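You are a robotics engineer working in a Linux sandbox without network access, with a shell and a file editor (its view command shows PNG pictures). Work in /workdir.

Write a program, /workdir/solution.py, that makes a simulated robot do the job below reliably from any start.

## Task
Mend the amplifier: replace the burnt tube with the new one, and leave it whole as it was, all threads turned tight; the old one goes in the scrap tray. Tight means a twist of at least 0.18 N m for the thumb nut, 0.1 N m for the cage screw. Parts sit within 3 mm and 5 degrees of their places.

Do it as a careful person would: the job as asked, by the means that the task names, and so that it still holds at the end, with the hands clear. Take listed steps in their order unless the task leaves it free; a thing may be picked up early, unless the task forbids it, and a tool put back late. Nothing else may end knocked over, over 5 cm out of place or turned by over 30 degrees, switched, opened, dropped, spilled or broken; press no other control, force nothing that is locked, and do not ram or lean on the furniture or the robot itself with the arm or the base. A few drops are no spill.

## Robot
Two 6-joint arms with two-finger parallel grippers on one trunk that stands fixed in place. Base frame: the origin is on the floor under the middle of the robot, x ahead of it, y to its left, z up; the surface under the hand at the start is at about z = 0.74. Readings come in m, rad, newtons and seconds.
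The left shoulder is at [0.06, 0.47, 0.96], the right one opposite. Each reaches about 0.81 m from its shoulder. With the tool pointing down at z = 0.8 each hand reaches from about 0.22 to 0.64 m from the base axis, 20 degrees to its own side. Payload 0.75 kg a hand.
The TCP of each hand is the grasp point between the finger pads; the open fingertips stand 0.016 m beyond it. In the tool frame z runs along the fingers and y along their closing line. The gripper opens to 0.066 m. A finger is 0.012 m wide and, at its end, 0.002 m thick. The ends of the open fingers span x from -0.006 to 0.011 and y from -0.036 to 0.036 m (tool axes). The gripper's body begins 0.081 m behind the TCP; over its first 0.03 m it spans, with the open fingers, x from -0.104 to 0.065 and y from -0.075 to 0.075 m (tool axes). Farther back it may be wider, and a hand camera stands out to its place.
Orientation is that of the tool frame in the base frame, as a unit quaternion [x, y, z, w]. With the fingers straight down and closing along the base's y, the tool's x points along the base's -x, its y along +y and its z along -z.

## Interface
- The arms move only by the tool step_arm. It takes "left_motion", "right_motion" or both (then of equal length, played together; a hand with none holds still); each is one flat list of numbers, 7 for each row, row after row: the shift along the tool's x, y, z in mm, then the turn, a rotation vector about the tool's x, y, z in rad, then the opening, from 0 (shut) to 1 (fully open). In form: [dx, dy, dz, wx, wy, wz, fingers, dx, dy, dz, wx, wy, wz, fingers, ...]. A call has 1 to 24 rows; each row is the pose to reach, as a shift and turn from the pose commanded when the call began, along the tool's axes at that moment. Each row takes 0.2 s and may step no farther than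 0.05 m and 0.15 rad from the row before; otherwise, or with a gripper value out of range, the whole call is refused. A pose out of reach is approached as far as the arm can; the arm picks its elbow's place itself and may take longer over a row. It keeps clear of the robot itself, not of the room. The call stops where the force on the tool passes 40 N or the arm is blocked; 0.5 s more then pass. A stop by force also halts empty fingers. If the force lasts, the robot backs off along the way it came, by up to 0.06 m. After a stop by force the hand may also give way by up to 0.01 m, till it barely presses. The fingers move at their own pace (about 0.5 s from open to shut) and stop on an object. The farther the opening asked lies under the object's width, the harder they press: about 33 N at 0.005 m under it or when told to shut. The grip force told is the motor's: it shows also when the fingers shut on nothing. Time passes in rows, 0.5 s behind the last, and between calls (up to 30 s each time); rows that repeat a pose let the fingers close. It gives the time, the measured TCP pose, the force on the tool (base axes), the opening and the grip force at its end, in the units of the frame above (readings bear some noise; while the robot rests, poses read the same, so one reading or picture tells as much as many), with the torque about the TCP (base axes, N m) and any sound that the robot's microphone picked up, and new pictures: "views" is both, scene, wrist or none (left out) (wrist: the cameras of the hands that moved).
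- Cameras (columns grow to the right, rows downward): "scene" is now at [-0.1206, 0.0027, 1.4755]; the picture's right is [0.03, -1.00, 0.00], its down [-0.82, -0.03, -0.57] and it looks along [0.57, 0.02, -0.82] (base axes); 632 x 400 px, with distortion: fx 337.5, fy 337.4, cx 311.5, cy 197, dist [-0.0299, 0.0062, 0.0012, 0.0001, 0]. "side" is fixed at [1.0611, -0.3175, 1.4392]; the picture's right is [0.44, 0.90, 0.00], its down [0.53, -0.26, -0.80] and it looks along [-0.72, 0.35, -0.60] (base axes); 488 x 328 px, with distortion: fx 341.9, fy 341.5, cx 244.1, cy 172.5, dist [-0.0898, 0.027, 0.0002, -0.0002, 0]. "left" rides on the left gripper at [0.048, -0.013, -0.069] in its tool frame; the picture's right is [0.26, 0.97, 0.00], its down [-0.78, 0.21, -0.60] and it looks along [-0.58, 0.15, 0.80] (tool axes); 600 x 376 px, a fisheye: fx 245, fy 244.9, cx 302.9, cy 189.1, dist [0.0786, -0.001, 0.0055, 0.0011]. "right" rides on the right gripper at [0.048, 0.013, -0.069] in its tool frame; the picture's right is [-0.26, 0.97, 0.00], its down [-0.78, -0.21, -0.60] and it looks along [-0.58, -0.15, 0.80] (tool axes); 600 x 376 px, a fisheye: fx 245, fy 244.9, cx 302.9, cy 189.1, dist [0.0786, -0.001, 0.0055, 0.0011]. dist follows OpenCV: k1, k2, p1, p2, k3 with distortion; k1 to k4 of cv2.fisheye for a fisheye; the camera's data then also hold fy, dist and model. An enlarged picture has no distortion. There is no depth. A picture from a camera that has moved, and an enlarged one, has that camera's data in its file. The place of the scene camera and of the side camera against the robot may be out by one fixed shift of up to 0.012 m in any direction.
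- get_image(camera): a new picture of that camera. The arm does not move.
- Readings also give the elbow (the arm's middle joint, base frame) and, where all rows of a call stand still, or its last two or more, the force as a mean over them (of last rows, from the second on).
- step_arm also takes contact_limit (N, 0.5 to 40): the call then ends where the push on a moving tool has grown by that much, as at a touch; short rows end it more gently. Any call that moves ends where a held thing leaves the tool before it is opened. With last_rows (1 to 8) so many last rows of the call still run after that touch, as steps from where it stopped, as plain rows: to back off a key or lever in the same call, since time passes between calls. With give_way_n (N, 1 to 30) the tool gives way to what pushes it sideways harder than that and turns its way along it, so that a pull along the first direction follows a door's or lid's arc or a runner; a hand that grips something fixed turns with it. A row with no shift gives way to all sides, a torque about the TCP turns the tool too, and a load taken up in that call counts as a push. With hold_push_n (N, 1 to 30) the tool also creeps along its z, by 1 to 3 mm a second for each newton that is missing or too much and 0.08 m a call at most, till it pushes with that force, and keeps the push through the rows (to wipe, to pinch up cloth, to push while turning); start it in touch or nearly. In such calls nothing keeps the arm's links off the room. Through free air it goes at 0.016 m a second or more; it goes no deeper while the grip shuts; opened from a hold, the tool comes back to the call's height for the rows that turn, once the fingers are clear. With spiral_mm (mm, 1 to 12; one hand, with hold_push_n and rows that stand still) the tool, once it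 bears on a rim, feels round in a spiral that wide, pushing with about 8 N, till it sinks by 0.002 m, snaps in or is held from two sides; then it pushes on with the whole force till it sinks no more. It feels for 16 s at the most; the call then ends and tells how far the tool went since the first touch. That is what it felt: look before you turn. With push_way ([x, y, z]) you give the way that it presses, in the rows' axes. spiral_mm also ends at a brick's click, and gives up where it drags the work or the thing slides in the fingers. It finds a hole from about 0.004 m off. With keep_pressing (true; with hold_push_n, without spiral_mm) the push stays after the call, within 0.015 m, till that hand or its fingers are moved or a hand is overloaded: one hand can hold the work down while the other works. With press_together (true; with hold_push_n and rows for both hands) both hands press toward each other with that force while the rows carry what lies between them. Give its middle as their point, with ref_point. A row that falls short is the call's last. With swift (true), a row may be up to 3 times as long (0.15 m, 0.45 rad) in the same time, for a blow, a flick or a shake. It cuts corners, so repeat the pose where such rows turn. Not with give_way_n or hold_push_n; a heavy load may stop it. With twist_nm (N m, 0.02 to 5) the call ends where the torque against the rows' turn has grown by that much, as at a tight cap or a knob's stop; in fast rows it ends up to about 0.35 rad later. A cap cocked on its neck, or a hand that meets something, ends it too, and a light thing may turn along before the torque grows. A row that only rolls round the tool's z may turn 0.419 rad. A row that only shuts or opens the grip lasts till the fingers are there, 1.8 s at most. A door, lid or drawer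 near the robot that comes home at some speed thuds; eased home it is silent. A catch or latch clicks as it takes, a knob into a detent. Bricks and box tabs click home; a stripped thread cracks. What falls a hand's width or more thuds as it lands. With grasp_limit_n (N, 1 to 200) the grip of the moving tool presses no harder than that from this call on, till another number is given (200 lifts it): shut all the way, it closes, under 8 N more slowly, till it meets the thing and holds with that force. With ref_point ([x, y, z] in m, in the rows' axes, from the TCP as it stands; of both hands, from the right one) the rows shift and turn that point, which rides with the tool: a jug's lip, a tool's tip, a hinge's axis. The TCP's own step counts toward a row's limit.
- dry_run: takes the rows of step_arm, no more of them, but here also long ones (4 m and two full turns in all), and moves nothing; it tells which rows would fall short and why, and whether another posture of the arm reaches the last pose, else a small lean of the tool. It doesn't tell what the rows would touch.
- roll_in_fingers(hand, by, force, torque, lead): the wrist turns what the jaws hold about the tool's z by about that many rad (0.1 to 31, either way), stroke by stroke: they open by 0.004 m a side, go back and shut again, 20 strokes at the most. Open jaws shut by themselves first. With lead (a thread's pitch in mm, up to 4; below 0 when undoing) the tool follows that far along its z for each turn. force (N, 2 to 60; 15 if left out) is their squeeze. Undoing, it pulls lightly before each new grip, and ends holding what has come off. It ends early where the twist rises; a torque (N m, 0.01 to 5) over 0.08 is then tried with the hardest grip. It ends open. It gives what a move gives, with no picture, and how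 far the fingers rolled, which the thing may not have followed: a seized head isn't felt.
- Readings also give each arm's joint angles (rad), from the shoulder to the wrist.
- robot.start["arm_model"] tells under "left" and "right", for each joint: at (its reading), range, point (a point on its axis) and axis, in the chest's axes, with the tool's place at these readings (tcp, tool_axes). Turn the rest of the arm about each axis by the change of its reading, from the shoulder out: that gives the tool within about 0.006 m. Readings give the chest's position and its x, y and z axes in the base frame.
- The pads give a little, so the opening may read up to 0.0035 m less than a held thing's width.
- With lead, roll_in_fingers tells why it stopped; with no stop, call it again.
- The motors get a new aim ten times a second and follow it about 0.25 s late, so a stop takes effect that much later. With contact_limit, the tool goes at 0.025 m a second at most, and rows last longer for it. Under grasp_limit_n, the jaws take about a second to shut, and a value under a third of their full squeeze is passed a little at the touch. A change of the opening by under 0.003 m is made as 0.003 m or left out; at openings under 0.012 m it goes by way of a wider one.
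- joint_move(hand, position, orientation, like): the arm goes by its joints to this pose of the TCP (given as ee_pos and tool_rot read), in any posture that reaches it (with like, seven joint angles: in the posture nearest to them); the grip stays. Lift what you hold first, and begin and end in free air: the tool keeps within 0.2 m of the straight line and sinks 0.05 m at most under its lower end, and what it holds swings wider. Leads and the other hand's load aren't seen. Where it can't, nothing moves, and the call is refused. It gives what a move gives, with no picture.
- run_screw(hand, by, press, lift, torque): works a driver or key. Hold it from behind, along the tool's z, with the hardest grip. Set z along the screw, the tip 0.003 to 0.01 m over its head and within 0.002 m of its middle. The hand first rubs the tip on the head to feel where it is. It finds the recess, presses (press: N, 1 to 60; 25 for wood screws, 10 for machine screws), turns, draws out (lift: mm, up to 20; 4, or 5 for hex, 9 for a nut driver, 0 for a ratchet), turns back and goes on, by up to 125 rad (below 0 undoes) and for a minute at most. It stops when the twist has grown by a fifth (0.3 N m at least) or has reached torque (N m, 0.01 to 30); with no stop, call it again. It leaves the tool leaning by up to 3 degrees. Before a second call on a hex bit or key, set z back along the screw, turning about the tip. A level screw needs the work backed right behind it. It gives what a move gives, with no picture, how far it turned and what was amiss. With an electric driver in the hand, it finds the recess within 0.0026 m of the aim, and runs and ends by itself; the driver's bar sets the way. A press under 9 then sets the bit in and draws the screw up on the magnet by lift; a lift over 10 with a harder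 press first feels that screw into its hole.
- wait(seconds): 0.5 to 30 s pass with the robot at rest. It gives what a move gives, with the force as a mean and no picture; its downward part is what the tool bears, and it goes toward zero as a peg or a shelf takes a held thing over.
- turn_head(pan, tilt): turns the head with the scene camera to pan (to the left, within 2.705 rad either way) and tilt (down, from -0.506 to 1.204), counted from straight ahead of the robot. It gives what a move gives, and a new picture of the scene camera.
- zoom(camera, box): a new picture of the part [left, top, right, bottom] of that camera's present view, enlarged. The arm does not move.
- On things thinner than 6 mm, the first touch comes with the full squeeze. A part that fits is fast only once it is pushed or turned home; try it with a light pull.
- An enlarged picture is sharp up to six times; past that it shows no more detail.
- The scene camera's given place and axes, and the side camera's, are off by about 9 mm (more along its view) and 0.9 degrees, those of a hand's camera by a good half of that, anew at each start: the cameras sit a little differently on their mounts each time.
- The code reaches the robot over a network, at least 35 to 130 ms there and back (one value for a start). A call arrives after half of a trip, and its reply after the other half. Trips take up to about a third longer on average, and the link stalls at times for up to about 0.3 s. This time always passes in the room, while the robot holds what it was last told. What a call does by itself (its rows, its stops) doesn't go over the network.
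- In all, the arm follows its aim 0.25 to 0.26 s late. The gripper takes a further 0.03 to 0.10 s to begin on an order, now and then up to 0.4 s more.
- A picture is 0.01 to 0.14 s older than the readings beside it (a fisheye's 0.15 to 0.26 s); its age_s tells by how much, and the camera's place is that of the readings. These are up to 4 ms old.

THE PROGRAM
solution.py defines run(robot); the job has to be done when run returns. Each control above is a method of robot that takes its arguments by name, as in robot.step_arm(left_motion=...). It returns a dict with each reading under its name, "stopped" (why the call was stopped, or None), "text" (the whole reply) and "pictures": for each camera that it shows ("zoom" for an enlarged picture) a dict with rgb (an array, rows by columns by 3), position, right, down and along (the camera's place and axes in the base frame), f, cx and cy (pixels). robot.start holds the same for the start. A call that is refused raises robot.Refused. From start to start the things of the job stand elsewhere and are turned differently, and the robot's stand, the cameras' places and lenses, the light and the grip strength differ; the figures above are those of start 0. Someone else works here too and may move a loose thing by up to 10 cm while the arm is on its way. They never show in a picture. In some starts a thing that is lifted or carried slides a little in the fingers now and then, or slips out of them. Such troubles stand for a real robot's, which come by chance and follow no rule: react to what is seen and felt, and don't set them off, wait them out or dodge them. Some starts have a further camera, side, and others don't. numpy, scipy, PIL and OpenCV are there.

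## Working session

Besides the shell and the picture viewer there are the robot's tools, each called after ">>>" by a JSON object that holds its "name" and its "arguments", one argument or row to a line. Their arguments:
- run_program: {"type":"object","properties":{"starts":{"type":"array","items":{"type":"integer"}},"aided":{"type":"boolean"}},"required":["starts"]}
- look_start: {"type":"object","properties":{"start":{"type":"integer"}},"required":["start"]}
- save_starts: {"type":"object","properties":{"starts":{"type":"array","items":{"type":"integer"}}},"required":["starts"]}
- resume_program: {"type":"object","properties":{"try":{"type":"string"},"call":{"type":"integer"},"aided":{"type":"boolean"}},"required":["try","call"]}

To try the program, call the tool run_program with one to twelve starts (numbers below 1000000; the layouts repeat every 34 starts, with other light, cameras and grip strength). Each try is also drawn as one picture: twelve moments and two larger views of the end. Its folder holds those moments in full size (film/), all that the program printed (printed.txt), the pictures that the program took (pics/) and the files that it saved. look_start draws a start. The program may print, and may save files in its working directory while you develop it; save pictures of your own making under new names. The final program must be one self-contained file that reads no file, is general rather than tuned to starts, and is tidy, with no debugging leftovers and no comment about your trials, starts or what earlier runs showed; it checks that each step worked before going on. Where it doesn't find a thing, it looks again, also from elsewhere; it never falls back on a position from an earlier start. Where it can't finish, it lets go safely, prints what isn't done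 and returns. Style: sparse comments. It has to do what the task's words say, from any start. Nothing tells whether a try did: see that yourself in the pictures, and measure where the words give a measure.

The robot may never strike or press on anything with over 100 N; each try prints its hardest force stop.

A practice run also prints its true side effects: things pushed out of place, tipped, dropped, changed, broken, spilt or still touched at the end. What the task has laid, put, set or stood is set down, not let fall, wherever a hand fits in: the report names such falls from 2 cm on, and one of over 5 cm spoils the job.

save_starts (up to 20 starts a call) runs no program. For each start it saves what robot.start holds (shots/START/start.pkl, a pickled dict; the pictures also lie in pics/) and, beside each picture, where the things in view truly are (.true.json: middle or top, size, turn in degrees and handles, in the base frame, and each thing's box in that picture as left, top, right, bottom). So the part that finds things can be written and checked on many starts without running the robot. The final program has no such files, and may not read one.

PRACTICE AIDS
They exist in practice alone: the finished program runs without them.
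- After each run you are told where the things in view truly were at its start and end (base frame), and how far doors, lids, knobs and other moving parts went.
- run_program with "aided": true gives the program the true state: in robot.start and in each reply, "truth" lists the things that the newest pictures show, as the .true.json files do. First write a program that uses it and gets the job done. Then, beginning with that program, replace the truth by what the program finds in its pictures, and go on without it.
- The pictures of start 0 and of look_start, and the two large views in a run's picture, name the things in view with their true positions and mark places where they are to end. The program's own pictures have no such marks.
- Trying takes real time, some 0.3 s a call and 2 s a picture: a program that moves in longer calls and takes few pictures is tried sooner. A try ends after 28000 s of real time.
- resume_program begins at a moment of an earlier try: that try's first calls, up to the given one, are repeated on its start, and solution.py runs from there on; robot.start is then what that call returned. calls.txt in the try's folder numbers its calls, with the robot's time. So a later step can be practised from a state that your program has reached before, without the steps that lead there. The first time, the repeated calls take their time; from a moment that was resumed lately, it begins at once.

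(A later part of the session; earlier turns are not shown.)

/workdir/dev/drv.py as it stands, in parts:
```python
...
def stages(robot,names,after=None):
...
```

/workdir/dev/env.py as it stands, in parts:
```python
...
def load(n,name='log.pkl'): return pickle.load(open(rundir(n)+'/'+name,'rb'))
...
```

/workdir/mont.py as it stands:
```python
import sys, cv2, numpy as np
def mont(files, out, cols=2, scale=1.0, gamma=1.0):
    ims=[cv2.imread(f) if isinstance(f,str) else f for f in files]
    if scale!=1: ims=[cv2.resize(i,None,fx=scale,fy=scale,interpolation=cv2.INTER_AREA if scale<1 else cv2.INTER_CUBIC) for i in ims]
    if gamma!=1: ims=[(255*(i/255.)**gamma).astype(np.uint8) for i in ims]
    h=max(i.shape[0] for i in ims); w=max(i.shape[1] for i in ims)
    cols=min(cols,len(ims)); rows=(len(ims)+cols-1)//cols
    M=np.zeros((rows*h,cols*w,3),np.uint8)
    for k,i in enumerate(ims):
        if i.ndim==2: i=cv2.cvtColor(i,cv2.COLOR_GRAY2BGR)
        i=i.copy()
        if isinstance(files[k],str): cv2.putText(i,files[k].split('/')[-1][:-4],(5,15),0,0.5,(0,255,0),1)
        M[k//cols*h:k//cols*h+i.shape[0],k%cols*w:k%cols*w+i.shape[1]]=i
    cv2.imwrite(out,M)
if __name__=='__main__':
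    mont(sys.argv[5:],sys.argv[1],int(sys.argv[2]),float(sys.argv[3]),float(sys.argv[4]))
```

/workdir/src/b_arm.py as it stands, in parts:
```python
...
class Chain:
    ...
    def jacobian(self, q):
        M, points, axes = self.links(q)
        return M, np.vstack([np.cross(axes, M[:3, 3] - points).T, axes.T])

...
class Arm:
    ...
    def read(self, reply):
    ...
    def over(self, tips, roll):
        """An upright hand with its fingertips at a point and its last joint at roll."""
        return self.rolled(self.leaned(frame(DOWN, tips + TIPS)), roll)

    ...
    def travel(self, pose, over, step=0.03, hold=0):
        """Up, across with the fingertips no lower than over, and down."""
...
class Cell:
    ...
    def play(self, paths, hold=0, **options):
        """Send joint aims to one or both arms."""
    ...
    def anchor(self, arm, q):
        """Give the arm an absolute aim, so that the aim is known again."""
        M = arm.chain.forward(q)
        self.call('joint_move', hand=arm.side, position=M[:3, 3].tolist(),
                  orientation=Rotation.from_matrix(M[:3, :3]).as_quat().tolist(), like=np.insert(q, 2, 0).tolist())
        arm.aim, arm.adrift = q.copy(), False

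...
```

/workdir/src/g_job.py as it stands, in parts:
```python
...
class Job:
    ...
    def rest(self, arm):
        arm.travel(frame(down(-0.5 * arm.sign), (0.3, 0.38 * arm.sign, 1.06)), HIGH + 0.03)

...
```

View /workdir/start0/pics/000_scene.png

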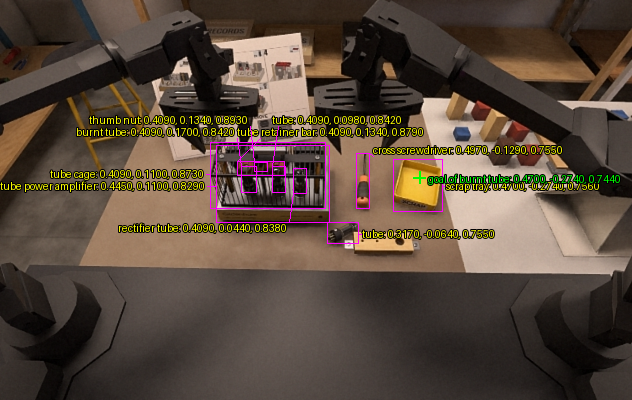

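```bash
cd /workdir; cut -c1-200 runs/025_start72/log.txt | tail -32 | sed 's/sq=[0-9]* //'; echo; cut -c1-200 runs/025_start83/log.txt | tail -42 | sed 's/sq=[0-9]* //'
```

```text
419 571.2 l roll<turn<do_up n=15 tip=[271.4 229.8 918.5] tilt=[-0.1 -0.2] q6=-2.889 bend=1.85 w=9.5 F=[-0.4  0.7  0. ] 
420 572.1 l push<take<do_up n=1 tip=[271.5 229.9 918.6] tilt=[-0.  -0.1] q6=-2.894 bend=1.85 w=9.5 F=[-2.5 -1.3 -1.7] 
421 573.1 l set_grip<take<do_up n=1 tip=[271.5 229.9 918.6] tilt=[-0.  -0.1] q6=-2.890 bend=1.85 w=19.5 F=[-0.1 -0.5 -1.2] 
422 573.9 l steer<take<do_up n=1 tip=[270.3 232.3 919.1] tilt=[-0.4  0.5] q6=-2.890 bend=1.85 w=19.5 F=[-5.3  7.5 -6. ] 
423 574.7 l steer<take<do_up n=1 tip=[271.5 228.7 922.2] tilt=[-0.2 -0.1] q6=-2.897 bend=1.84 w=19.5 F=[-6.   7.  -5.8] 
424 578.3 l roll<take<do_up n=15 tip=[272.4 227.  922.8] tilt=[ 0.3 -0.2] q6=2.891 bend=1.83 w=19.5 F=[-1.4  5.  -3.4] 
425 579.1 l steer<take<do_up n=1 tip=[271.  229.6 920.4] tilt=[-0.1  0. ] q6=2.904 bend=1.84 w=19.5 F=[ 4.6 -6.7  5.1] 
426 580.1 l set_grip<take<do_up n=1 tip=[271.4 230.2 920.3] tilt=[-0.1  0. ] q6=2.905 bend=1.84 w=9.2 F=[ 0.1 -0.3  0.6] 
427 580.9 l push<turn<do_up n=1 tip=[271.4 230.3 920.3] tilt=[-0.2 -0. ] q6=2.905 bend=1.84 w=9.2 F=[-2.1  1.1  6.9] 
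428 584.5 l roll<turn<do_up n=15 tip=[271.3 230.  919.7] tilt=[-0.1  0.1] q6=-2.887 bend=1.84 w=9.2 F=[ 0.9 -1.1  2.4] 
429 585.3 l push<take<do_up n=1 tip=[271.4 230.1 919.7] tilt=[-0.1  0.1] q6=-2.890 bend=1.84 w=9.2 F=[ 2.5 -2.5  2.2] 
430 586.2 l set_grip<take<do_up n=1 tip=[271.3 230.1 919.9] tilt=[-0.1  0.1] q6=-2.890 bend=1.84 w=19.1 F=[ 2.  -1.7  2.5] 
431 589.9 l roll<take<do_up n=15 tip=[271.6 230.4 919.8] tilt=[-0.   0.1] q6=2.885 bend=1.85 w=19.1 F=[-0.5  0.6 -0.8] 
432 590.6 l steer<take<do_up n=1 tip=[271.6 229.9 919.5] tilt=[-0.  -0.1] q6=2.908 bend=1.85 w=19.1 F=[ 6.1 -6.1  5.4] 
433 591.6 l set_grip<take<do_up n=1 tip=[271.6 229.9 919.4] tilt=[ 0.1 -0.1] q6=2.909 bend=1.85 w=9.5 F=[ 6.9 -6.6  6.8] 
434 592.4 l push<turn<do_up n=1 tip=[271.6 229.9 919.5] tilt=[ 0.  -0.1] q6=2.907 bend=1.85 w=9.3 F=[-1.4  0.9  2.3] 
435 595.6 l roll<turn<do_up n=15 tip=[272.3 231.  919.2] tilt=[0.1 0. ] q6=-1.289 bend=1.85 w=9.2 F=[2.4 0.1 2.3] stopped in row 12 (left hand): the torque grew by the amount asked; the commande
436 596.4 l push<take<twist n=1 tip=[272.3 231.  919.3] tilt=[0.1 0. ] q6=-1.284 bend=1.85 w=9.2 F=[ 2.1 -1.1 -4.1] 
437 597.4 l set_grip<take<twist n=1 tip=[271.8 230.6 919.6] tilt=[-0.1 -0.3] q6=-1.284 bend=1.85 w=19.1 F=[ 0.5 -1.7 -4. ] 
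438 598.1 l steer<take<twist n=1 tip=[271.  229.  919.6] tilt=[ 0.  -0.1] q6=-1.279 bend=1.85 w=19.1 F=[-2.7  2.3 -5.5] 
439 599.1 l steer<take<twist n=1 tip=[270.4 227.3 920.8] tilt=[ 0.2 -0.2] q6=-1.280 bend=1.84 w=19.1 F=[-1.6  4.4 -9.1] 
440 599.9 l steer<take<twist n=1 tip=[271.  225.3 920.6] tilt=[ 0.4 -0.8] q6=-1.286 bend=1.84 w=19.1 F=[  7.8 -11.4   3.6] 
441 600.7 l steer<take<twist n=1 tip=[271.1 226.3 920.6] tilt=[ 0.3 -0.7] q6=-1.278 bend=1.84 w=19.1 F=[-0.2 -0.7 -7.4] 
442 601.5 l steer<take<twist n=1 tip=[269.3 228.4 920.7] tilt=[-0.2 -0.1] q6=-1.279 bend=1.84 w=19.1 F=[-3.4  4.1 -8.1] 
443 602.3 l steer<take<twist n=1 tip=[271.5 225.9 920.8] tilt=[ 0.4 -0.7] q6=-1.283 bend=1.84 w=19.1 F=[ 7.6 -8.   1.9] 
444 603.1 l steer<take<twist n=1 tip=[270.4 228.3 920.7] tilt=[ 0.1 -0.1] q6=-1.282 bend=1.84 w=19.1 F=[ 0.8  0.6 -5.2] 
445 603.9 l steer<take<twist n=1 tip=[270.1 225.9 921. ] tilt=[ 0.2 -0.7] q6=-1.281 bend=1.84 w=19.1 F=[ 6.9 -6.1  2.2] 
446 604.7 l steer<take<twist n=1 tip=[269.8 227.  920.3] tilt=[ 0.2 -0.4] q6=-1.281 bend=1.85 w=19.1 F=[ 5.5 -6.  -0.1] 
447 605.5 l steer<take<twist n=1 tip=[270.8 226.  920.1] tilt=[ 0.5 -0.7] q6=-1.281 bend=1.85 w=19.1 F=[ 6.3 -7.9  4.5] 
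448 606.3 l steer<take<twist n=1 tip=[271.8 227.4 922.7] tilt=[ 0.2 -0.4] q6=-1.289 bend=1.84 w=19.1 F=[-5.   5.  -7.4] 
449 607.1 l steer<take<twist n=1 tip=[271.9 227.1 922.9] tilt=[ 0.2 -0.5] q6=-1.279 bend=1.84 w=19.1 F=[ 1.8 -0.5 -0.3] 
450 608.1 l set_grip<take<twist n=1 tip=[271.9 226.5 922.9] tilt=[ 0.2 -0.6] q6=-1.276 bend=1.84 w=0.0 F=[ 3.  -0.4 -0.2] 

144 218.6 l go<travel<look_round n=14 tip=[455.8   3.8 946.3] tilt=[ 7.7 -9.2] q6=-2.104 bend=0.28 w=38.5 F=[ 3.5 -3.7  5.1] 
145 218.6 zoom zoom<look_round<thread_of 
146 220.8 l roll<look_round<thread_of n=7 tip=[455.1   3.7 944.1] tilt=[ 7.5 -9.1] q6=-0.009 bend=0.29 w=38.5 F=[-20.7  25.   -7.5] 
147 220.8 zoom zoom<look_round<thread_of 
148 223.0 l roll<look_round<thread_of n=7 tip=[454.7   3.3 941.7] tilt=[ 7.4 -9. ] q6=2.096 bend=0.29 w=38.5 F=[-2.8  3.3  1. ] 
149 223.0 zoom zoom<look_round<thread_of 
# fit14 screw_shape v=1 at [455.1   2.7 920.3] moved [-0.4 -0.5  0. ] [0. 0. 0.] merit 0.60
# fit15 screw_shape v=1 at [457.1   3.  920.3] moved [ 1.6 -0.2  0. ] [0. 0. 0.] merit 0.66
# fit16 screw_shape v=1 at [455.8   4.5 920.3] moved [0.2 1.3 0. ] [0. 0. 0.] merit 0.77
# fit17 screw_shape v=1 at [455.8   3.3 922.4] moved [ 0.1 -0.4  0. ] [0. 0. 0.] merit 0.61
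# fit18 screw_shape v=1 at [456.    4.  922.4] moved [0.3 0.3 0. ] [0. 0. 0.] merit 0.69
# fit19 screw_shape v=1 at [455.4   3.9 922.4] moved [-0.3  0.1  0. ] [0. 0. 0.] merit 0.78
150 224.3 l set_grip<feel_seat<thread_of n=1 tip=[455.    3.3 942.1] tilt=[ 7.6 -8.9] q6=2.097 bend=0.29 w=18.5 F=[-18.2  21.   -7.3] 
151 225.3 l go<feel_seat<thread_of n=2 tip=[454.9   3.7 932.8] tilt=[ 6.8 -8.3] q6=2.095 bend=0.28 w=18.5 F=[-21.3  24.3  -7.4] 
152 226.2 l steer<settle<feel_seat n=1 tip=[455.5   4.7 925.5] tilt=[ 6.6 -7.9] q6=2.094 bend=0.29 w=18.5 F=[ 14.1 -17.    5.2] 
153 227.0 l steer<settle<feel_seat n=1 tip=[455.2   5.1 923.2] tilt=[ 6.4 -7.7] q6=2.094 bend=0.30 w=18.5 F=[ 3.9 -4.4 -1.6] 
154 227.8 l steer<settle<feel_seat n=1 tip=[456.2   5.4 933.6] tilt=[ 7. -8.] q6=2.095 bend=0.28 w=18.5 F=[-12.2  12.6  -7.4] 
155 228.8 l steer<settle<feel_seat n=1 tip=[455.2   4.8 924.3] tilt=[ 6.5 -7.8] q6=2.094 bend=0.30 w=18.5 F=[ 3.  -3.2 -1.7] 
156 229.7 l steer<settle<feel_seat n=1 tip=[455.4   4.3 928.2] tilt=[ 6.6 -8. ] q6=2.095 bend=0.29 w=18.5 F=[ 13.  -14.6   3.3] 
157 230.5 l steer<settle<feel_seat n=1 tip=[455.3   4.5 928.1] tilt=[ 6.6 -8. ] q6=2.094 bend=0.29 w=18.5 F=[-11.9  13.   -7. ] 
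158 231.3 l steer<settle<feel_seat n=1 tip=[457.4   4.9 934.6] tilt=[ 7.5 -8.1] q6=2.094 bend=0.27 w=18.5 F=[-5.5  6.7 -2.4] 
159 232.2 l steer<settle<feel_seat n=1 tip=[456.3   3.8 927.7] tilt=[ 7.  -8.1] q6=2.094 bend=0.29 w=18.5 F=[ 13.1 -14.6   5.1] 
160 233.0 l steer<sink<feel_seat n=1 tip=[454.5   4.1 923.1] tilt=[ 6.3 -7.9] q6=2.094 bend=0.30 w=18.5 F=[ 11.1 -13.6  10.1] 
161 233.8 l steer<sink<feel_seat n=1 tip=[454.9   3.9 923.1] tilt=[ 6.3 -8. ] q6=2.094 bend=0.30 w=18.9 F=[-3.2  1.3  4.7] 
162 234.6 l steer<sink<feel_seat n=1 tip=[455.4   3.8 923.1] tilt=[ 6.6 -7.9] q6=2.093 bend=0.31 w=18.5 F=[-19.6  22.4  -2.7] 
163 235.4 l steer<sink<feel_seat n=1 tip=[456.6   3.5 923.2] tilt=[ 6.9 -8. ] q6=2.095 bend=0.30 w=18.9 F=[-4.4  3.3  5.2] 
164 236.5 l steer<take<undo n=2 tip=[455.3   4.7 925.2] tilt=[ 6.5 -7.8] q6=2.094 bend=0.30 w=18.5 F=[-14.9  16.9  -7.6] 
165 237.3 l steer<take<undo n=1 tip=[455.2   4.9 926.8] tilt=[ 6.5 -7.9] q6=2.094 bend=0.29 w=18.5 F=[-15.6  18.4  -7. ] 
166 240.5 l roll<take<undo n=13 tip=[456.4   6.4 926. ] tilt=[ 6.6 -7.7] q6=-2.888 bend=0.30 w=18.5 F=[  9.4 -10.2   3.7] 
167 241.3 l steer<take<undo n=1 tip=[456.8   3.5 922.3] tilt=[ 6.8 -8.1] q6=-2.911 bend=0.31 w=18.5 F=[ 20.6 -21.7   5.7] 
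168 242.2 l steer<take<undo n=1 tip=[455.4   3.5 935.9] tilt=[ 7.1 -8.4] q6=-2.900 bend=0.27 w=18.5 F=[ 2.3 -0.7  2. ] 
169 243.2 l steer<take<undo n=2 tip=[454.7   4.4 922. ] tilt=[ 6.7 -8. ] q6=-2.899 bend=0.34 w=18.5 F=[ 4.8 -5.5  2.4] 
170 244.1 l steer<take<undo n=1 tip=[455.2   4.5 926.7] tilt=[ 6.7 -8.3] q6=-2.900 bend=0.33 w=18.5 F=[-15.5  16.3  -7.8] 
171 244.9 l steer<take<undo n=1 tip=[456.1   4.8 927.5] tilt=[ 6.9 -8.3] q6=-2.900 bend=0.32 w=18.5 F=[-1.7  1.9  2.5] 
172 245.7 l steer<take<undo n=1 tip=[455.9   4.8 921.8] tilt=[ 6.9 -8.2] q6=-2.900 bend=0.35 w=18.5 F=[ 19.7 -21.7  12.4] 
173 246.6 l steer<take<undo n=1 tip=[454.4   3.5 924.9] tilt=[ 7.  -8.3] q6=-2.901 bend=0.35 w=18.5 F=[-17.4  20.1  -8.2] 
174 247.4 l steer<take<undo n=1 tip=[454.    3.4 929.5] tilt=[ 7.  -8.5] q6=-2.900 bend=0.33 w=18.5 F=[-23.3  24.6  -7.1] 
175 248.2 l steer<take<undo n=1 tip=[455.2   3.  927.5] tilt=[ 7.1 -8.4] q6=-2.900 bend=0.33 w=18.5 F=[ 3.5 -5.8  6.8] 
176 249.0 l steer<take<undo n=1 tip=[456.2   4.9 925.7] tilt=[ 7.  -8.1] q6=-2.899 bend=0.33 w=18.5 F=[ 5.7 -7.6  5.4] 
177 249.8 l steer<take<undo n=1 tip=[455.9   5.1 922. ] tilt=[ 7.  -8.3] q6=-2.899 bend=0.37 w=18.5 F=[ 19.8 -22.8  12.5] 
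178 250.9 l steer<take<undo n=1 tip=[454.    4.2 926.1] tilt=[ 6.9 -8.4] q6=-2.898 bend=0.35 w=18.5 F=[-14.6  17.9  -3.8] 
179 252.0 l set_grip<take<undo n=1 tip=[453.3   4.2 925.9] tilt=[ 6.8 -8.1] q6=-2.898 bend=0.34 w=0.0 F=[-22.2  25.6  -7.4] 
```

```bash
cd /workdir; cat dev/fric.py dev/fric2.py dev/aimchk.py; ls runs/*/log.pkl; ls runs/025_start72; sed -n 440,443p runs/025_start72/calls.txt | cut -c1-400
```

```text
import sys; sys.path.insert(0,'/workdir/dev')
from base import *
L=load(4); st=L[0][2]; K=Kin(st,'left'); cmd=None; out=[]
for n,kw,r in L:
    if n=='joint_move': cmd=T(DOWN,kw['position'])
    if n=='step_arm' and cmd is not None and 'left_motion' in kw:
        m=np.array(kw['left_motion'][-7:]); cmd=cmd@T(rv(m[3:6]),m[:3]/1000)
    if cmd is not None and 'left_ee_pos' in r and r['clock']<72:
        q,_=K.ik(pose(r,'left'),K.q(r)); qc,_=K.ik(cmd,q); out.append(np.r_[r['clock'],qc,q])
out=np.array(out)
from PIL import Image, ImageDraw
im=np.full((900,1400,3),255,np.uint8)
for j in range(6):
    for col,a in (((0,0,255),out[:74,1+j]),((255,0,0),out[:74,7+j])):
        y=75+j*150-(a-out[0,1+j])*2500; cv2.polylines(im,[np.c_[np.arange(len(y))*18+20,y].astype(np.int32)],False,col,1,cv2.LINE_AA)
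cv2.imwrite('/workdir/v/a.png',im)
print(((out[:,1:7]-out[:,7:])*1000).min(0),((out[:,1:7]-out[:,7:])*1000).max(0))
print(((out[-6:,1:7]-out[-6:,7:])*1000))
import sys; sys.path.insert(0,'/workdir/dev')
from base import *
from scipy.optimize import least_squares
L=load(4); st=L[0][2]; K=Kin(st,'left'); cmd=None; D=[]
for n,kw,r in L:
    if n=='joint_move': cmd=T(DOWN,kw['position'])
    if n=='step_arm' and cmd is not None and 'left_motion' in kw:
        m=np.array(kw['left_motion'][-7:]); cmd=cmd@T(rv(m[3:6]),m[:3]/1000)
    if cmd is not None and 'left_ee_pos' in r and r['clock']<72:
        q=K.q(r); q2,_=K.ik(pose(r,'left'),q); qc,_=K.ik(cmd,q); D.append((qc-q,K.jac(q)[1],np.r_[r['left_ft_force'],r['left_moment']]))
E=np.array([d[0] for d in D]); W=np.array([d[2] for d in D]); J=D[10][1]
E=E[:74];W=W[:74]
A=np.c_[E[:,[0,1,2,4]],np.ones(len(E))]
c=np.linalg.lstsq(A,W,rcond=None)[0]; print(c.round(1)); print('res',(A@c-W).std(0))
print(np.linalg.inv(J).round(2))
print('pinv Jp',np.linalg.pinv(J[:3]).round(2))
print(np.c_[E*1000,W][:30].round(2))
exec(open('/workdir/dev/env.py').read())
def chk(n,side,lo,hi,startno=0):
    log=load(n)
    class RB: pass
    rb=RB(); rb.start=pickle.load(open(f'shots/{startno}/start.pkl','rb')); cell=Cell(rb); R=cell.right if side=='right' else cell.left
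    R.errors=pickle.load(open(f'dev/cal/{startno}.pkl','rb'))[side=='right']
    for i,(n,k,r) in enumerate(log[:hi]):
        if n=='joint_move' and k['hand']==side: A=frame(Rotation.from_quat(k['orientation']).as_matrix(),k['position']); aim=np.array(k['like'])[JOINTS]
        if side+'_motion' not in k: continue
        rows=np.array(k[side+'_motion']).reshape(-1,7)
        for row in rows: B=A@frame(rot(row[3:6]),row[:3]*MM); aim=R.chain.solve(B,aim)
        A=B; R.read(r); M,J=R.chain.jacobian(R.q+R.errors[:6]); tau=-J.T@np.r_[R.force,R.moment]
        if i>=lo: print(i,len(rows),'bend %.2f'%(R.q[2]-R.chain.straight),'d',((aim-R.q-R.sag(R.q))*1000).round(1),'tau/K',(tau/STIFFNESS*1000).round(1),'tau',tau.round(2),R.force)
if __name__=='__main__':
    chk(15,'right',3,15); print(); chk(23,'left',3,24)
runs/004_start0/log.pkl
runs/005_start0/log.pkl
runs/005_start1/log.pkl
runs/005_start4/log.pkl
runs/006_start0/log.pkl
runs/007_start1/log.pkl
runs/008_start1/log.pkl
runs/009_start0/log.pkl
runs/010_start0/log.pkl
runs/011_start0/log.pkl
runs/012_start0/log.pkl
runs/013_start0/log.pkl
runs/014_start0/log.pkl
runs/015_start0/log.pkl
runs/016_start0/log.pkl
runs/017_start0/log.pkl
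runs/018_start0/log.pkl
runs/019_start0/log.pkl
runs/020_start0/log.pkl
runs/021_start0/log.pkl
runs/022_start0/log.pkl
runs/023_start0/log.pkl
calls.txt
ck_208.2_undo_left_screw.pkl
ck_350.6_undo_right_screw.pkl
ck_493.8_do_right_screw.pkl
ck_76.3_calibrate.pkl
ck_78.7_find_amp.pkl
f
film
film.png
fits.pkl
log.txt
pics
printed.txt
shots.pkl
solution.py
440 599.9 s step_arm
441 600.7 s step_arm
442 601.5 s step_arm
443 602.3 s step_arm
```

```bash
cd /workdir; cat > solution.py <<'E'
exec(open('/workdir/dev/drv.py').read())
def probe(job):
    a=job.left; cell=job.cell; D=[]; rng=np.random.default_rng(1)
    job.rest(job.right)
    def send(aim,tag,hold=0):
        cell.play({a:[aim]},hold=hold); D.append(dict(tag=tag,aim=a.aim.copy(),q=a.q.copy(),F=np.r_[a.force,a.moment],sag=a.sag(a.q),J=a.chain.jacobian(a.q)[1],t=cell.reply['clock']))
    for post in (0,1):
        p=(job.amp[a]@POSTS[post])[:3,3]+Z*0.035
        a.travel(a.over(p,0.5),HIGH,hold=2); base=a.aim.copy()
        for i in range(6): send(base,f'{post} zero')
        for j,amp in ((0,0.006),(1,0.03),(2,0.016),(4,0.008)):
            for s in (0.25,0.5,0.75,1,0.75,0.5,0.25,0,-0.25,-0.5,-0.75,-1,-0.75,-0.5,-0.25,0):
                send(base+np.eye(6)[j]*amp*s,f'{post} j{j}')
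        pickle.dump(D,open('probe.pkl','wb'))
def run(robot): stages(robot,[probe])
E
```

```text
(no output)
```

>>> {"name": "resume_program", "arguments": {
  "try": "025_start68",
  "call": 48
}}

```text
start 68: the program ran to its end; ended at 200 s after 145 calls; force stops 0; side effects: none; picture: runs/026_start68/film.png
truly, at the start (base frame, m): tube retainer bar middle [0.409, 0.134, 0.879], turned -90.0 degrees; tube cage middle [0.409, 0.11, 0.873], turned -90.0 degrees; rectifier tube middle [0.409, 0.044, 0.838], turned -90.0 degrees; tube middle [0.409, 0.098, 0.842], turned -90.0 degrees; tube middle [0.317, -0.064, 0.755], turned 11.0 degrees; thumb nut middle [0.409, 0.134, 0.893], turned -90.0 degrees; cage screw middle [0.409, 0.218, 0.916], turned -90.0 degrees; cage screw middle [0.409, 0.002, 0.916], turned -90.0 degrees; burnt tube middle [0.409, 0.17, 0.842], turned -90.0 degrees; scrap top [0.47, -0.274, 0.744], turned -108.0 degrees; tube power amplifier middle [0.445, 0.11, 0.829], turned -90.0 degrees; cross screwdriver middle [0.497, -0.129, 0.755], turned -6.0 degrees; scrap tray middle [0.47, -0.274, 0.756], turned -108.0 degrees; leaflet middle [0.702, 0.244, 0.873], turned -76.0 degrees
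truly, at the end (base frame, m): tube retainer bar middle [0.409, 0.134, 0.879], turned -90.0 degrees; tube cage middle [0.409, 0.11, 0.873], turned -90.0 degrees; rectifier tube middle [0.409, 0.044, 0.838], turned -90.0 degrees; tube middle [0.409, 0.098, 0.842], turned -90.0 degrees; tube middle [0.317, -0.064, 0.755], turned 11.0 degrees; thumb nut middle [0.409, 0.134, 0.893], turned -90.0 degrees; cage screw middle [0.409, 0.218, 0.916], turned -90.0 degrees; cage screw middle [0.409, 0.002, 0.916], turned -90.0 degrees; burnt tube middle [0.409, 0.17, 0.842], turned -90.0 degrees; scrap top [0.47, -0.274, 0.744], turned -108.0 degrees; tube power amplifier middle [0.445, 0.11, 0.829], turned -90.0 degrees; cross screwdriver middle [0.497, -0.129, 0.755], turned -6.0 degrees; scrap tray middle [0.47, -0.274, 0.756], turned -108.0 degrees; leaflet middle [0.702, 0.244, 0.873], turned -76.0 degrees; medium diffuser block middle [0.58, -0.535, 0.778], turned 95.0 degrees
restored /workdir/runs/025_start68/ck_77.0_find_amp.pkl
probe ok t=200 n=145 real=89
```

```bash
cd /workdir; cat > dev/pr.py <<'E'
exec(open('/workdir/dev/env.py').read())
D=pickle.load(open(sys.argv[1],'rb'))
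np.set_printoptions(precision=1,suppress=True,linewidth=200,formatter={'float':lambda v:f'{v:6.1f}'})
b={}
for d in D:
    p=d['tag'][0]; b.setdefault(p,d['aim'])
    tau=-d['J'].T@d['F']
    print(d['tag'].ljust(6),'aim',(d['aim']-b[p])[[0,1,2,4]]*1000,'q',(d['q']+d['sag']-b[p])[:5]*1000,'tau/K',(tau/STIFFNESS*1000)[:5],'sum',((d['q']+d['sag']-b[p]+tau/STIFFNESS-(d['aim']-b[p]))*1000)[:5])
E
python dev/pr.py runs/026_start68/probe.pkl | sed -n '1,54p;71,76p;93,124p'
```

```text
0 zero aim [   0.0    0.0    0.0    0.0] q [  -5.4  -19.5    1.6    1.6   -4.2] tau/K [  -2.0   12.3    5.1    1.5   -3.2] sum [  -7.4   -7.2    6.7    3.1   -7.3]
0 zero aim [   0.0    0.0    0.0    0.0] q [  -5.0  -19.2    1.8    0.8   -3.9] tau/K [   4.4   16.4    6.6   10.4   -3.5] sum [  -0.5   -2.7    8.4   11.2   -7.4]
0 zero aim [   0.0    0.0    0.0    0.0] q [  -5.0  -19.2    2.3    1.4   -3.1] tau/K [   5.4   11.1    4.2   11.6   -4.1] sum [   0.4   -8.1    6.5   13.0   -7.2]
0 zero aim [   0.0    0.0    0.0    0.0] q [  -4.9  -19.0    2.6    1.4   -3.3] tau/K [   0.6    9.8    3.2    5.3   -6.1] sum [  -4.3   -9.2    5.9    6.7   -9.4]
0 zero aim [   0.0    0.0    0.0    0.0] q [  -4.8  -19.2    3.6    1.5   -4.0] tau/K [   0.0   15.2    6.4    1.2   -2.4] sum [  -4.8   -4.1   10.0    2.6   -6.4]
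0 zero aim [   0.0    0.0    0.0    0.0] q [  -5.1  -19.3    3.8    1.3   -3.5] tau/K [   2.0   12.8    4.4    5.6   -4.9] sum [  -3.1   -6.4    8.3    7.0   -8.4]
0 j0   aim [   1.5    0.0    0.0    0.0] q [  -4.8  -18.8    3.6    2.2   -2.9] tau/K [  -1.8   11.0    5.2    4.7    0.4] sum [  -8.0   -7.9    8.8    6.9   -2.5]
0 j0   aim [   3.0    0.0    0.0    0.0] q [  -3.1  -17.8    3.4    2.1   -3.6] tau/K [   2.1   -0.1  -10.1    1.3  -30.3] sum [  -4.0  -17.9   -6.7    3.4  -33.9]
0 j0   aim [   4.5    0.0    0.0    0.0] q [  -1.8  -17.6    3.3    1.8   -3.8] tau/K [  13.5    4.1   -5.6   18.2  -23.7] sum [   7.2  -13.5   -2.3   20.1  -27.5]
0 j0   aim [   6.0    0.0    0.0    0.0] q [   4.4  -16.5    3.7   -1.1   -4.4] tau/K [  13.0   -0.1   -8.2    9.2  -20.9] sum [  11.4  -16.6   -4.5    8.2  -25.3]
0 j0   aim [   4.5    0.0    0.0    0.0] q [   4.8  -16.3    3.5   -1.6   -2.1] tau/K [   8.5   -5.1  -14.8    1.3  -33.7] sum [   8.8  -21.5  -11.3   -0.3  -35.9]
0 j0   aim [   3.0    0.0    0.0    0.0] q [   5.0  -16.2    3.4   -1.6   -2.2] tau/K [  -1.3   -4.1  -13.2   -9.7  -30.4] sum [   0.7  -20.3   -9.8  -11.3  -32.6]
0 j0   aim [   1.5    0.0    0.0    0.0] q [   4.8  -16.1    3.2   -1.5   -2.2] tau/K [  -2.5    2.2   -8.3   -0.5  -27.5] sum [   0.8  -13.9   -5.1   -2.0  -29.7]
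0 j0   aim [   0.0    0.0    0.0    0.0] q [   4.8  -15.6    2.6   -1.5   -1.8] tau/K [  -1.0    4.7   -6.8    0.4  -26.5] sum [   3.8  -10.9   -4.2   -1.1  -28.3]
0 j0   aim [  -1.5    0.0    0.0    0.0] q [   2.8  -15.4    2.3   -1.5   -1.9] tau/K [  -4.8    0.1   -9.8   -5.9  -29.6] sum [  -0.5  -15.3   -7.4   -7.3  -31.5]
0 j0   aim [  -3.0    0.0    0.0    0.0] q [   1.0  -15.3    2.7   -1.0   -1.8] tau/K [  -6.2   -0.1   -9.0   -7.1  -26.8] sum [  -2.2  -15.5   -6.3   -8.1  -28.6]
0 j0   aim [  -4.5    0.0    0.0    0.0] q [  -1.2  -15.3    2.0   -1.3   -1.8] tau/K [   0.7   -0.4   -9.2   -3.3  -27.5] sum [   4.0  -15.7   -7.2   -4.6  -29.3]
0 j0   aim [  -6.0    0.0    0.0    0.0] q [  -3.0  -15.1    2.0   -1.3   -1.9] tau/K [  -4.1   -0.4  -10.4   -6.9  -31.2] sum [  -1.0  -15.5   -8.4   -8.2  -33.2]
0 j0   aim [  -4.5    0.0    0.0    0.0] q [  -3.1  -14.9    1.8   -1.4   -2.0] tau/K [  -6.8   -0.2   -8.5   -7.4  -25.8] sum [  -5.4  -15.1   -6.7   -8.8  -27.8]
0 j0   aim [  -3.0    0.0    0.0    0.0] q [  -3.2  -14.7    1.7   -1.4   -2.2] tau/K [   3.3   -0.6   -8.5    5.2  -25.5] sum [   3.1  -15.3   -6.8    3.8  -27.7]
0 j0   aim [  -1.5    0.0    0.0    0.0] q [  -3.0  -14.6    1.6   -1.4   -2.3] tau/K [   0.0    6.0   -6.2    0.8  -26.1] sum [  -1.5   -8.6   -4.6   -0.6  -28.4]
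0 j0   aim [   0.0    0.0    0.0    0.0] q [  -3.0  -14.4    1.6   -1.4   -2.4] tau/K [  12.5    6.6    2.1   15.4   -3.7] sum [   9.5   -7.9    3.7   14.1   -6.1]
0 j1   aim [   0.0    7.5    0.0    0.0] q [  -1.5   -5.7    1.9   -1.2    0.6] tau/K [   9.1   -7.2  -19.6    7.7  -45.6] sum [   7.6  -20.4  -17.7    6.6  -45.1]
0 j1   aim [   0.0   15.0    0.0    0.0] q [  -1.4   -1.9    1.8   -1.1   -3.8] tau/K [   1.8    9.3   -0.9    0.4  -17.6] sum [   0.4   -7.6    0.9   -0.7  -21.4]
0 j1   aim [   0.0   22.5    0.0    0.0] q [  -0.9    5.9    2.0   -1.3   -1.7] tau/K [   7.2    9.8   -4.2    7.7  -26.9] sum [   6.3   -6.9   -2.2    6.4  -28.6]
0 j1   aim [   0.0   30.0    0.0    0.0] q [  -1.5   16.7    1.4   -1.3   -0.2] tau/K [  -3.9   -7.0  -17.3   -6.2  -39.4] sum [  -5.4  -20.4  -16.0   -7.5  -39.6]
0 j1   aim [   0.0   22.5    0.0    0.0] q [  -0.5   16.8   -0.1    2.1    2.3] tau/K [  -1.1   -2.9   -9.4    3.0  -24.8] sum [  -1.7   -8.6   -9.5    5.1  -22.5]
0 j1   aim [   0.0   15.0    0.0    0.0] q [  -0.1   17.0   -0.7    1.3    3.8] tau/K [  -4.3  -12.3  -14.6   -8.3  -24.8] sum [  -4.5  -10.3  -15.3   -7.0  -21.0]
0 j1   aim [   0.0    7.5    0.0    0.0] q [  -0.4   16.8   -1.4    2.1    3.9] tau/K [   0.1  -10.4   -0.5    3.1    9.0] sum [  -0.3   -1.1   -1.9    5.3   12.9]
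0 j1   aim [   0.0    0.0    0.0    0.0] q [  -0.4   16.4   -1.3   -0.8    3.0] tau/K [   9.7  -12.0    2.4    9.0   19.9] sum [   9.3    4.4    1.1    8.1   22.9]
0 j1   aim [   0.0   -7.5    0.0    0.0] q [  -0.2   15.5   -1.6   -1.2    3.2] tau/K [  -5.0  -18.7    1.9   -0.8   27.1] sum [  -5.2    4.3    0.3   -2.0   30.4]
0 j1   aim [   0.0  -15.0    0.0    0.0] q [  -0.5    8.0   -2.0   -2.7    5.2] tau/K [   1.6  -17.6    1.9   -2.9   24.5] sum [   1.1    5.4   -0.0   -5.6   29.7]
0 j1   aim [   0.0  -22.5    0.0    0.0] q [  -0.0   -0.9   -2.6    1.2    5.7] tau/K [  -6.3   -7.9   10.4   -0.5   36.1] sum [  -6.3   13.7    7.8    0.7   41.8]
0 j1   aim [   0.0  -30.0    0.0    0.0] q [  -0.3   -8.8   -3.2   -0.6    3.5] tau/K [   0.7   -7.7   11.5   -0.2   39.0] sum [   0.4   13.4    8.4   -0.8   42.5]
0 j1   aim [   0.0  -22.5    0.0    0.0] q [  -0.4   -9.3   -3.1   -0.3    1.5] tau/K [  -9.2  -10.0   -1.0   -9.2   11.6] sum [  -9.7    3.2   -4.1   -9.5   13.1]
0 j1   aim [   0.0  -15.0    0.0    0.0] q [  -0.6   -9.8   -2.3   -0.0   -1.9] tau/K [  -9.6    2.2   13.0   -6.7   35.9] sum [ -10.2    7.4   10.7   -6.8   34.0]
0 j1   aim [   0.0   -7.5    0.0    0.0] q [  -0.7   -9.7   -1.8   -0.1   -3.1] tau/K [  -4.9    8.3   13.6   -1.1   26.9] sum [  -5.5    6.1   11.9   -1.2   23.8]
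0 j1   aim [   0.0    0.0    0.0    0.0] q [  -0.2   -9.6   -1.3   -0.8   -1.6] tau/K [  -0.3   10.3    4.9    1.3   -0.2] sum [  -0.5    0.7    3.6    0.5   -1.8]
0 j2   aim [   0.0    0.0    4.0    0.0] q [  -0.2   -9.8    1.8   -0.2   -3.2] tau/K [  -6.5   12.5   10.4   -4.7   12.1] sum [  -6.7    2.7    8.1   -5.0    9.0]
0 j2   aim [   0.0    0.0    8.0    0.0] q [   0.8   -9.8    3.3   -1.7   -3.5] tau/K [   0.7   13.6   10.9    8.1   20.7] sum [   1.4    3.8    6.1    6.4   17.2]
0 j2   aim [   0.0    0.0   12.0    0.0] q [   0.7   -9.5   10.3    0.1   -3.3] tau/K [  -5.5   14.5   11.8    1.2   14.5] sum [  -4.9    5.1   10.1    1.3   11.2]
0 j2   aim [   0.0    0.0   16.0    0.0] q [   0.6   -9.3   15.4   -0.8   -6.4] tau/K [   4.0   13.2   11.2    5.8   15.9] sum [   4.6    3.9   10.6    5.0    9.5]
0 j2   aim [   0.0    0.0   12.0    0.0] q [   0.4   -8.8   15.2   -0.3   -5.9] tau/K [   1.0   -0.3   -5.9   -1.1  -13.5] sum [   1.4   -9.1   -2.8   -1.4  -19.4]
0 j2   aim [   0.0    0.0    8.0    0.0] q [   0.4   -9.2   11.2    0.3    1.1] tau/K [   0.7  -10.5  -20.9   -3.4  -44.4] sum [   1.1  -19.7  -17.6   -3.1  -43.2]
0 j2   aim [   0.0    0.0    4.0    0.0] q [   0.7   -9.0    9.2   -0.5    1.1] tau/K [  -4.0   -6.1  -15.4   -7.5  -42.4] sum [  -3.3  -15.1  -10.3   -8.0  -41.3]
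0 j2   aim [   0.0    0.0    0.0    0.0] q [   0.3   -8.6    2.0    0.3    1.5] tau/K [  -6.6  -12.2  -22.6  -11.8  -48.0] sum [  -6.4  -20.8  -20.5  -11.5  -46.5]
0 j2   aim [   0.0    0.0   -4.0    0.0] q [   0.7   -9.0   -1.9   -0.4   -0.2] tau/K [  -4.9   -4.4   -9.7   -6.1  -27.5] sum [  -4.2  -13.4   -7.6   -6.5  -27.7]
0 j2   aim [   0.0    0.0   -8.0    0.0] q [   0.6   -8.4   -3.1   -0.5    0.3] tau/K [  -3.2  -11.2  -20.6   -5.3  -47.4] sum [  -2.6  -19.7  -15.8   -5.7  -47.1]
0 j2   aim [   0.0    0.0  -12.0    0.0] q [   0.3   -8.3   -8.4   -0.5    0.7] tau/K [   8.2  -10.3  -19.8    6.2  -47.1] sum [   8.5  -18.6  -16.3    5.7  -46.4]
0 j2   aim [   0.0    0.0  -16.0    0.0] q [   0.0   -8.5  -15.2    1.0    2.5] tau/K [  -4.4  -11.2  -21.3   -7.7  -46.0] sum [  -4.4  -19.7  -20.4   -6.7  -43.5]
0 j2   aim [   0.0    0.0  -12.0    0.0] q [   0.1   -8.6  -15.7    1.0    2.6] tau/K [   3.9    3.5   -1.6    6.6  -11.4] sum [   4.0   -5.0   -5.3    7.5   -8.8]
0 j2   aim [   0.0    0.0   -8.0    0.0] q [   0.3   -8.5   -9.8    0.8   -2.5] tau/K [   4.9    3.3   -2.1    6.2   -8.9] sum [   5.2   -5.2   -3.9    7.0  -11.4]
0 j2   aim [   0.0    0.0   -4.0    0.0] q [   0.4   -8.4   -8.7    0.4   -2.1] tau/K [  -2.4   15.1   12.4    1.9   17.4] sum [  -2.0    6.7    7.7    2.4   15.3]
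0 j2   aim [   0.0    0.0    0.0    0.0] q [   0.2   -7.8   -5.2   -2.8   -3.0] tau/K [   6.5   10.0    7.4    4.2   14.2] sum [   6.7    2.1    2.2    1.4   11.3]
1 zero aim [   0.0    0.0    0.0    0.0] q [  -3.6  -34.2   15.7    1.0   -3.9] tau/K [  -5.1   23.9    8.0    2.4    3.6] sum [  -8.7  -10.3   23.7    3.4   -0.2]
1 zero aim [   0.0    0.0    0.0    0.0] q [  -4.0  -33.7   16.0    0.9   -4.1] tau/K [  -0.6   17.7    5.6    6.5    0.1] sum [  -4.6  -16.0   21.6    7.4   -3.9]
1 zero aim [   0.0    0.0    0.0    0.0] q [  -4.1  -33.4   16.2    1.6   -3.7] tau/K [  -2.8   17.3    4.5    3.5   -5.1] sum [  -6.9  -16.1   20.7    5.2   -8.7]
1 zero aim [   0.0    0.0    0.0    0.0] q [  -3.9  -33.0   16.4    1.7   -3.9] tau/K [  15.7   12.8    3.1   17.8   -5.1] sum [  11.8  -20.3   19.5   19.4   -9.0]
1 zero aim [   0.0    0.0    0.0    0.0] q [  -3.5  -32.9   16.0    0.9   -3.8] tau/K [   5.4   15.3    3.2    9.3   -8.4] sum [   1.9  -17.7   19.3   10.2  -12.2]
1 zero aim [   0.0    0.0    0.0    0.0] q [  -3.3  -33.6   18.1    0.9   -5.2] tau/K [  15.3   15.6    3.0   17.5   -9.8] sum [  11.9  -18.0   21.1   18.4  -15.0]
1 j1   aim [   0.0    7.5    0.0    0.0] q [  -3.1   -6.2   -6.6   -0.2    1.9] tau/K [   5.7   21.2   10.4    7.1   21.8] sum [   2.6    7.5    3.8    6.9   23.7]
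1 j1   aim [   0.0   15.0    0.0    0.0] q [  -3.2    5.0  -14.7    1.1    8.0] tau/K [   4.9  -22.6  -24.2    9.1  -98.2] sum [   1.7  -32.6  -38.9   10.2  -90.2]
1 j1   aim [   0.0   22.5    0.0    0.0] q [  -2.6   12.8  -15.4   -2.6    6.0] tau/K [   1.4    0.8   -6.1   -3.4  -36.8] sum [  -1.1   -8.9  -21.5   -6.0  -30.8]
1 j1   aim [   0.0   30.0    0.0    0.0] q [  -2.1   14.7  -14.5   -0.3    4.5] tau/K [  -2.8   10.7    1.0    1.2  -11.9] sum [  -4.9   -4.6  -13.5    1.0   -7.4]
1 j1   aim [   0.0   22.5    0.0    0.0] q [  -2.1   33.2  -40.8   -0.6   20.7] tau/K [  -0.5   18.4   11.2    1.9   32.3] sum [  -2.6   29.2  -29.7    1.3   53.1]
1 j1   aim [   0.0   15.0    0.0    0.0] q [  -1.9   33.8  -25.8   -0.9   13.4] tau/K [   2.7   17.5   18.7   -0.2   76.8] sum [   0.8   36.3   -7.0   -1.1   90.2]
1 j1   aim [   0.0    7.5    0.0    0.0] q [  -1.9   33.3   -8.3   -1.1    1.3] tau/K [   1.3   17.6   26.7   -0.2  120.0] sum [  -0.6   43.4   18.4   -1.4  121.3]
1 j1   aim [   0.0    0.0    0.0    0.0] q [  -1.4   30.8  -46.3   -1.3   27.8] tau/K [   5.7  -27.0  -13.9   -0.1  -34.2] sum [   4.3    3.8  -60.3   -1.4   -6.4]
1 j1   aim [   0.0   -7.5    0.0    0.0] q [  -1.3   21.1  -12.2   -1.2    5.4] tau/K [  -5.8   16.2   23.3   -4.5  104.7] sum [  -7.1   44.9   11.1   -5.7  110.1]
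1 j1   aim [   0.0  -15.0    0.0    0.0] q [  -1.4   20.5  -39.6   -0.2   22.6] tau/K [   9.2    5.7   12.2   14.3   60.6] sum [   7.8   41.2  -27.4   14.1   83.2]
1 j1   aim [   0.0  -22.5    0.0    0.0] q [  -1.1   13.9  -25.3   -0.7   11.5] tau/K [  -2.8    9.8   21.8    5.6  107.5] sum [  -3.9   46.2   -3.6    4.8  119.0]
1 j1   aim [   0.0  -30.0    0.0    0.0] q [  -0.8   10.3  -29.0   -0.7   18.8] tau/K [   6.1  -33.8   -8.8   10.3    7.7] sum [   5.3    6.5  -37.8    9.5   26.4]
1 j1   aim [   0.0  -22.5    0.0    0.0] q [  -0.9   10.2  -21.8   -0.6    8.4] tau/K [  -8.8   22.4   27.2   -1.2  116.7] sum [  -9.7   55.0    5.4   -1.8  125.1]
1 j1   aim [   0.0  -15.0    0.0    0.0] q [  -0.9    9.3  -15.1   -0.6    3.3] tau/K [  -4.9   20.2   25.3   -6.0  108.9] sum [  -5.8   44.5   10.2   -6.6  112.2]
1 j1   aim [   0.0   -7.5    0.0    0.0] q [  -0.8    9.4  -36.5   -0.6   20.3] tau/K [  -8.4   24.0   17.2   -1.9   57.6] sum [  -9.3   40.8  -19.4   -2.5   77.9]
1 j1   aim [   0.0    0.0    0.0    0.0] q [  -0.7    9.4    1.9   -0.9   -5.5] tau/K [  -6.3   -4.5    5.7  -12.2   40.4] sum [  -7.0    4.9    7.6  -13.1   34.9]
1 j2   aim [   0.0    0.0    4.0    0.0] q [  -0.6    9.1    1.5   -1.0   -1.9] tau/K [  -1.6  -23.0  -10.9    0.4  -21.5] sum [  -2.2  -13.9  -13.4   -0.6  -23.4]
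1 j2   aim [   0.0    0.0    8.0    0.0] q [  -1.1    9.1    6.0   -0.5   -2.9] tau/K [  -6.9   17.6   19.9   -1.1   80.4] sum [  -8.1   26.6   17.9   -1.6   77.5]
1 j2   aim [   0.0    0.0   12.0    0.0] q [  -1.1    8.4   21.2   -0.7   -8.6] tau/K [  -4.6  -10.3    0.9   -0.2   22.4] sum [  -5.7   -1.9   10.1   -0.9   13.8]
1 j2   aim [   0.0    0.0   16.0    0.0] q [  -0.4    8.6   14.4   -1.5   -0.5] tau/K [  -4.5    4.3    9.2    0.6   42.7] sum [  -4.9   12.9    7.6   -0.9   42.2]
1 j2   aim [   0.0    0.0   12.0    0.0] q [  -0.7    8.2   -4.5   -0.4    8.9] tau/K [  -3.1  -27.4  -18.5   -2.7  -57.5] sum [  -3.9  -19.2  -35.1   -3.1  -48.6]
1 j2   aim [   0.0    0.0    8.0    0.0] q [  -0.4    8.3   -6.7   -1.3    6.6] tau/K [  -5.3   19.5   18.4    1.0   70.1] sum [  -5.7   27.8    3.8   -0.3   76.7]
1 j2   aim [   0.0    0.0    4.0    0.0] q [  -0.6    8.1  -20.8   -1.2   15.5] tau/K [   3.8  -27.8  -20.0    4.7  -66.1] sum [   3.2  -19.7  -44.8    3.5  -50.6]
1 j2   aim [   0.0    0.0    0.0    0.0] q [  -0.7    7.5  -15.4   -1.0    5.0] tau/K [   1.0   21.5   17.8    8.6   63.9] sum [   0.3   29.0    2.5    7.6   68.9]
1 j2   aim [   0.0    0.0   -4.0    0.0] q [  -0.3    7.4  -12.2   -1.0    3.8] tau/K [   1.9   -8.4   -2.4    3.5    1.7] sum [   1.6   -1.0  -10.5    2.5    5.4]
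1 j2   aim [   0.0    0.0   -8.0    0.0] q [  -0.6    7.9  -20.7   -0.1    8.7] tau/K [   0.0  -20.7  -12.9    0.1  -38.8] sum [  -0.6  -12.8  -25.7   -0.0  -30.1]
1 j2   aim [   0.0    0.0  -12.0    0.0] q [  -0.7    7.4  -23.7   -0.0    9.2] tau/K [   3.7  -12.6   -6.1    5.9  -13.7] sum [   3.0   -5.2  -17.7    5.8   -4.6]
1 j2   aim [   0.0    0.0  -16.0    0.0] q [  -0.9    7.3  -33.0   -0.7   13.8] tau/K [   0.1   -9.7   -3.4    4.2   -4.2] sum [  -0.7   -2.4  -20.4    3.5    9.6]
1 j2   aim [   0.0    0.0  -12.0    0.0] q [  -0.1    7.3  -17.2   -1.5   -0.5] tau/K [  -4.0   21.9   20.2    2.3   76.8] sum [  -4.1   29.2   15.0    0.7   76.3]
1 j2   aim [   0.0    0.0   -8.0    0.0] q [  -0.1    7.5  -14.6   -1.8    4.6] tau/K [   3.6  -29.3  -17.1   -5.1  -46.7] sum [   3.6  -21.8  -23.7   -6.9  -42.1]
1 j2   aim [   0.0    0.0   -4.0    0.0] q [  -0.3    7.2  -12.3   -2.6    1.1] tau/K [  13.7   19.1   19.4    9.5   76.5] sum [  13.4   26.3   11.1    6.9   77.6]
1 j2   aim [   0.0    0.0    0.0    0.0] q [  -0.7    7.4  -12.3   -2.0    5.1] tau/K [   0.7   21.1   18.2   -4.6   67.0] sum [  -0.0   28.6    5.8   -6.5   72.0]
```

```bash
cd /workdir; cat > solution.py <<'E'
exec(open('/workdir/dev/drv.py').read())
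def probe(job):
    a=job.left; cell=job.cell; D=[]; rng=np.random.default_rng(1)
    job.rest(job.right)
    def rec(tag):
        D.append(dict(tag=tag,aim=a.aim.copy(),q=a.q.copy(),F=np.r_[a.force,a.moment],sag=a.sag(a.q),J=a.chain.jacobian(a.q)[1],t=cell.reply['clock']))
    def send(aim,tag,hold=0,**o):
        cell.play({a:[aim]},hold=hold,**o); rec(tag)
    p=(job.amp[a]@POSTS[1])[:3,3]+Z*0.045
    a.travel(a.over(p,0.5),HIGH,hold=2); base=a.aim.copy(); e=np.eye(6)
    for i in range(5): send(base-e[1]*0.06,'1 A'); send(base,'1 B')
    for i in range(3): cell.anchor(a,base-e[1]*0.06); rec('1 jA'); cell.anchor(a,base); rec('1 jB')
    for i in range(8): send(a.aim+e[5]*0.05,'1 roll')
    for s in (0.02,0.1,0.3,0.6,1.2):
        for i in range(7): send(a.aim+e[0]*s/560*(1 if i%2 else -1),f'1 {s}')
    for i in range(6): send(a.aim+e[1]*0.004,'1 cl',contact_limit=40)
    for i in range(6): send(a.aim-e[1]*0.004,'1 hold',hold=3)
    pickle.dump(D,open('probe.pkl','wb'))
def run(robot): stages(robot,[probe])
E
```

```text
(no output)
```

>>> {"name": "resume_program", "arguments": {
  "try": "025_start68",
  "call": 48
}}

```text
start 68: the program ran to its end; ended at 146 s after 75 calls; force stops 0; side effects: none; picture: runs/027_start68/film.png
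truly, at the start (base frame, m): tube retainer bar middle [0.409, 0.134, 0.879], turned -90.0 degrees; tube cage middle [0.409, 0.11, 0.873], turned -90.0 degrees; rectifier tube middle [0.409, 0.044, 0.838], turned -90.0 degrees; tube middle [0.409, 0.098, 0.842], turned -90.0 degrees; tube middle [0.317, -0.064, 0.755], turned 11.0 degrees; thumb nut middle [0.409, 0.134, 0.893], turned -90.0 degrees; cage screw middle [0.409, 0.218, 0.916], turned -90.0 degrees; cage screw middle [0.409, 0.002, 0.916], turned -90.0 degrees; burnt tube middle [0.409, 0.17, 0.842], turned -90.0 degrees; scrap top [0.47, -0.274, 0.744], turned -108.0 degrees; tube power amplifier middle [0.445, 0.11, 0.829], turned -90.0 degrees; cross screwdriver middle [0.497, -0.129, 0.755], turned -6.0 degrees; scrap tray middle [0.47, -0.274, 0.756], turned -108.0 degrees; leaflet middle [0.702, 0.244, 0.873], turned -76.0 degrees
truly, at the end (base frame, m): tube retainer bar middle [0.409, 0.134, 0.879], turned -90.0 degrees; tube cage middle [0.409, 0.11, 0.873], turned -90.0 degrees; rectifier tube middle [0.409, 0.044, 0.838], turned -90.0 degrees; tube middle [0.409, 0.098, 0.842], turned -90.0 degrees; tube middle [0.317, -0.064, 0.755], turned 11.0 degrees; thumb nut middle [0.409, 0.134, 0.893], turned -90.0 degrees; cage screw middle [0.409, 0.218, 0.916], turned -90.0 degrees; cage screw middle [0.409, 0.002, 0.916], turned -90.0 degrees; burnt tube middle [0.409, 0.17, 0.842], turned -90.0 degrees; scrap top [0.47, -0.274, 0.744], turned -108.0 degrees; tube power amplifier middle [0.445, 0.11, 0.829], turned -90.0 degrees; cross screwdriver middle [0.497, -0.129, 0.755], turned -6.0 degrees; scrap tray middle [0.47, -0.274, 0.756], turned -108.0 degrees; leaflet middle [0.702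, 0.244, 0.873], turned -76.0 degrees; medium diffuser block middle [0.58, -0.535, 0.778], turned 95.0 degrees
restored /workdir/runs/025_start68/ck_77.0_find_amp.pkl
probe ok t=146 n=75 real=46
```

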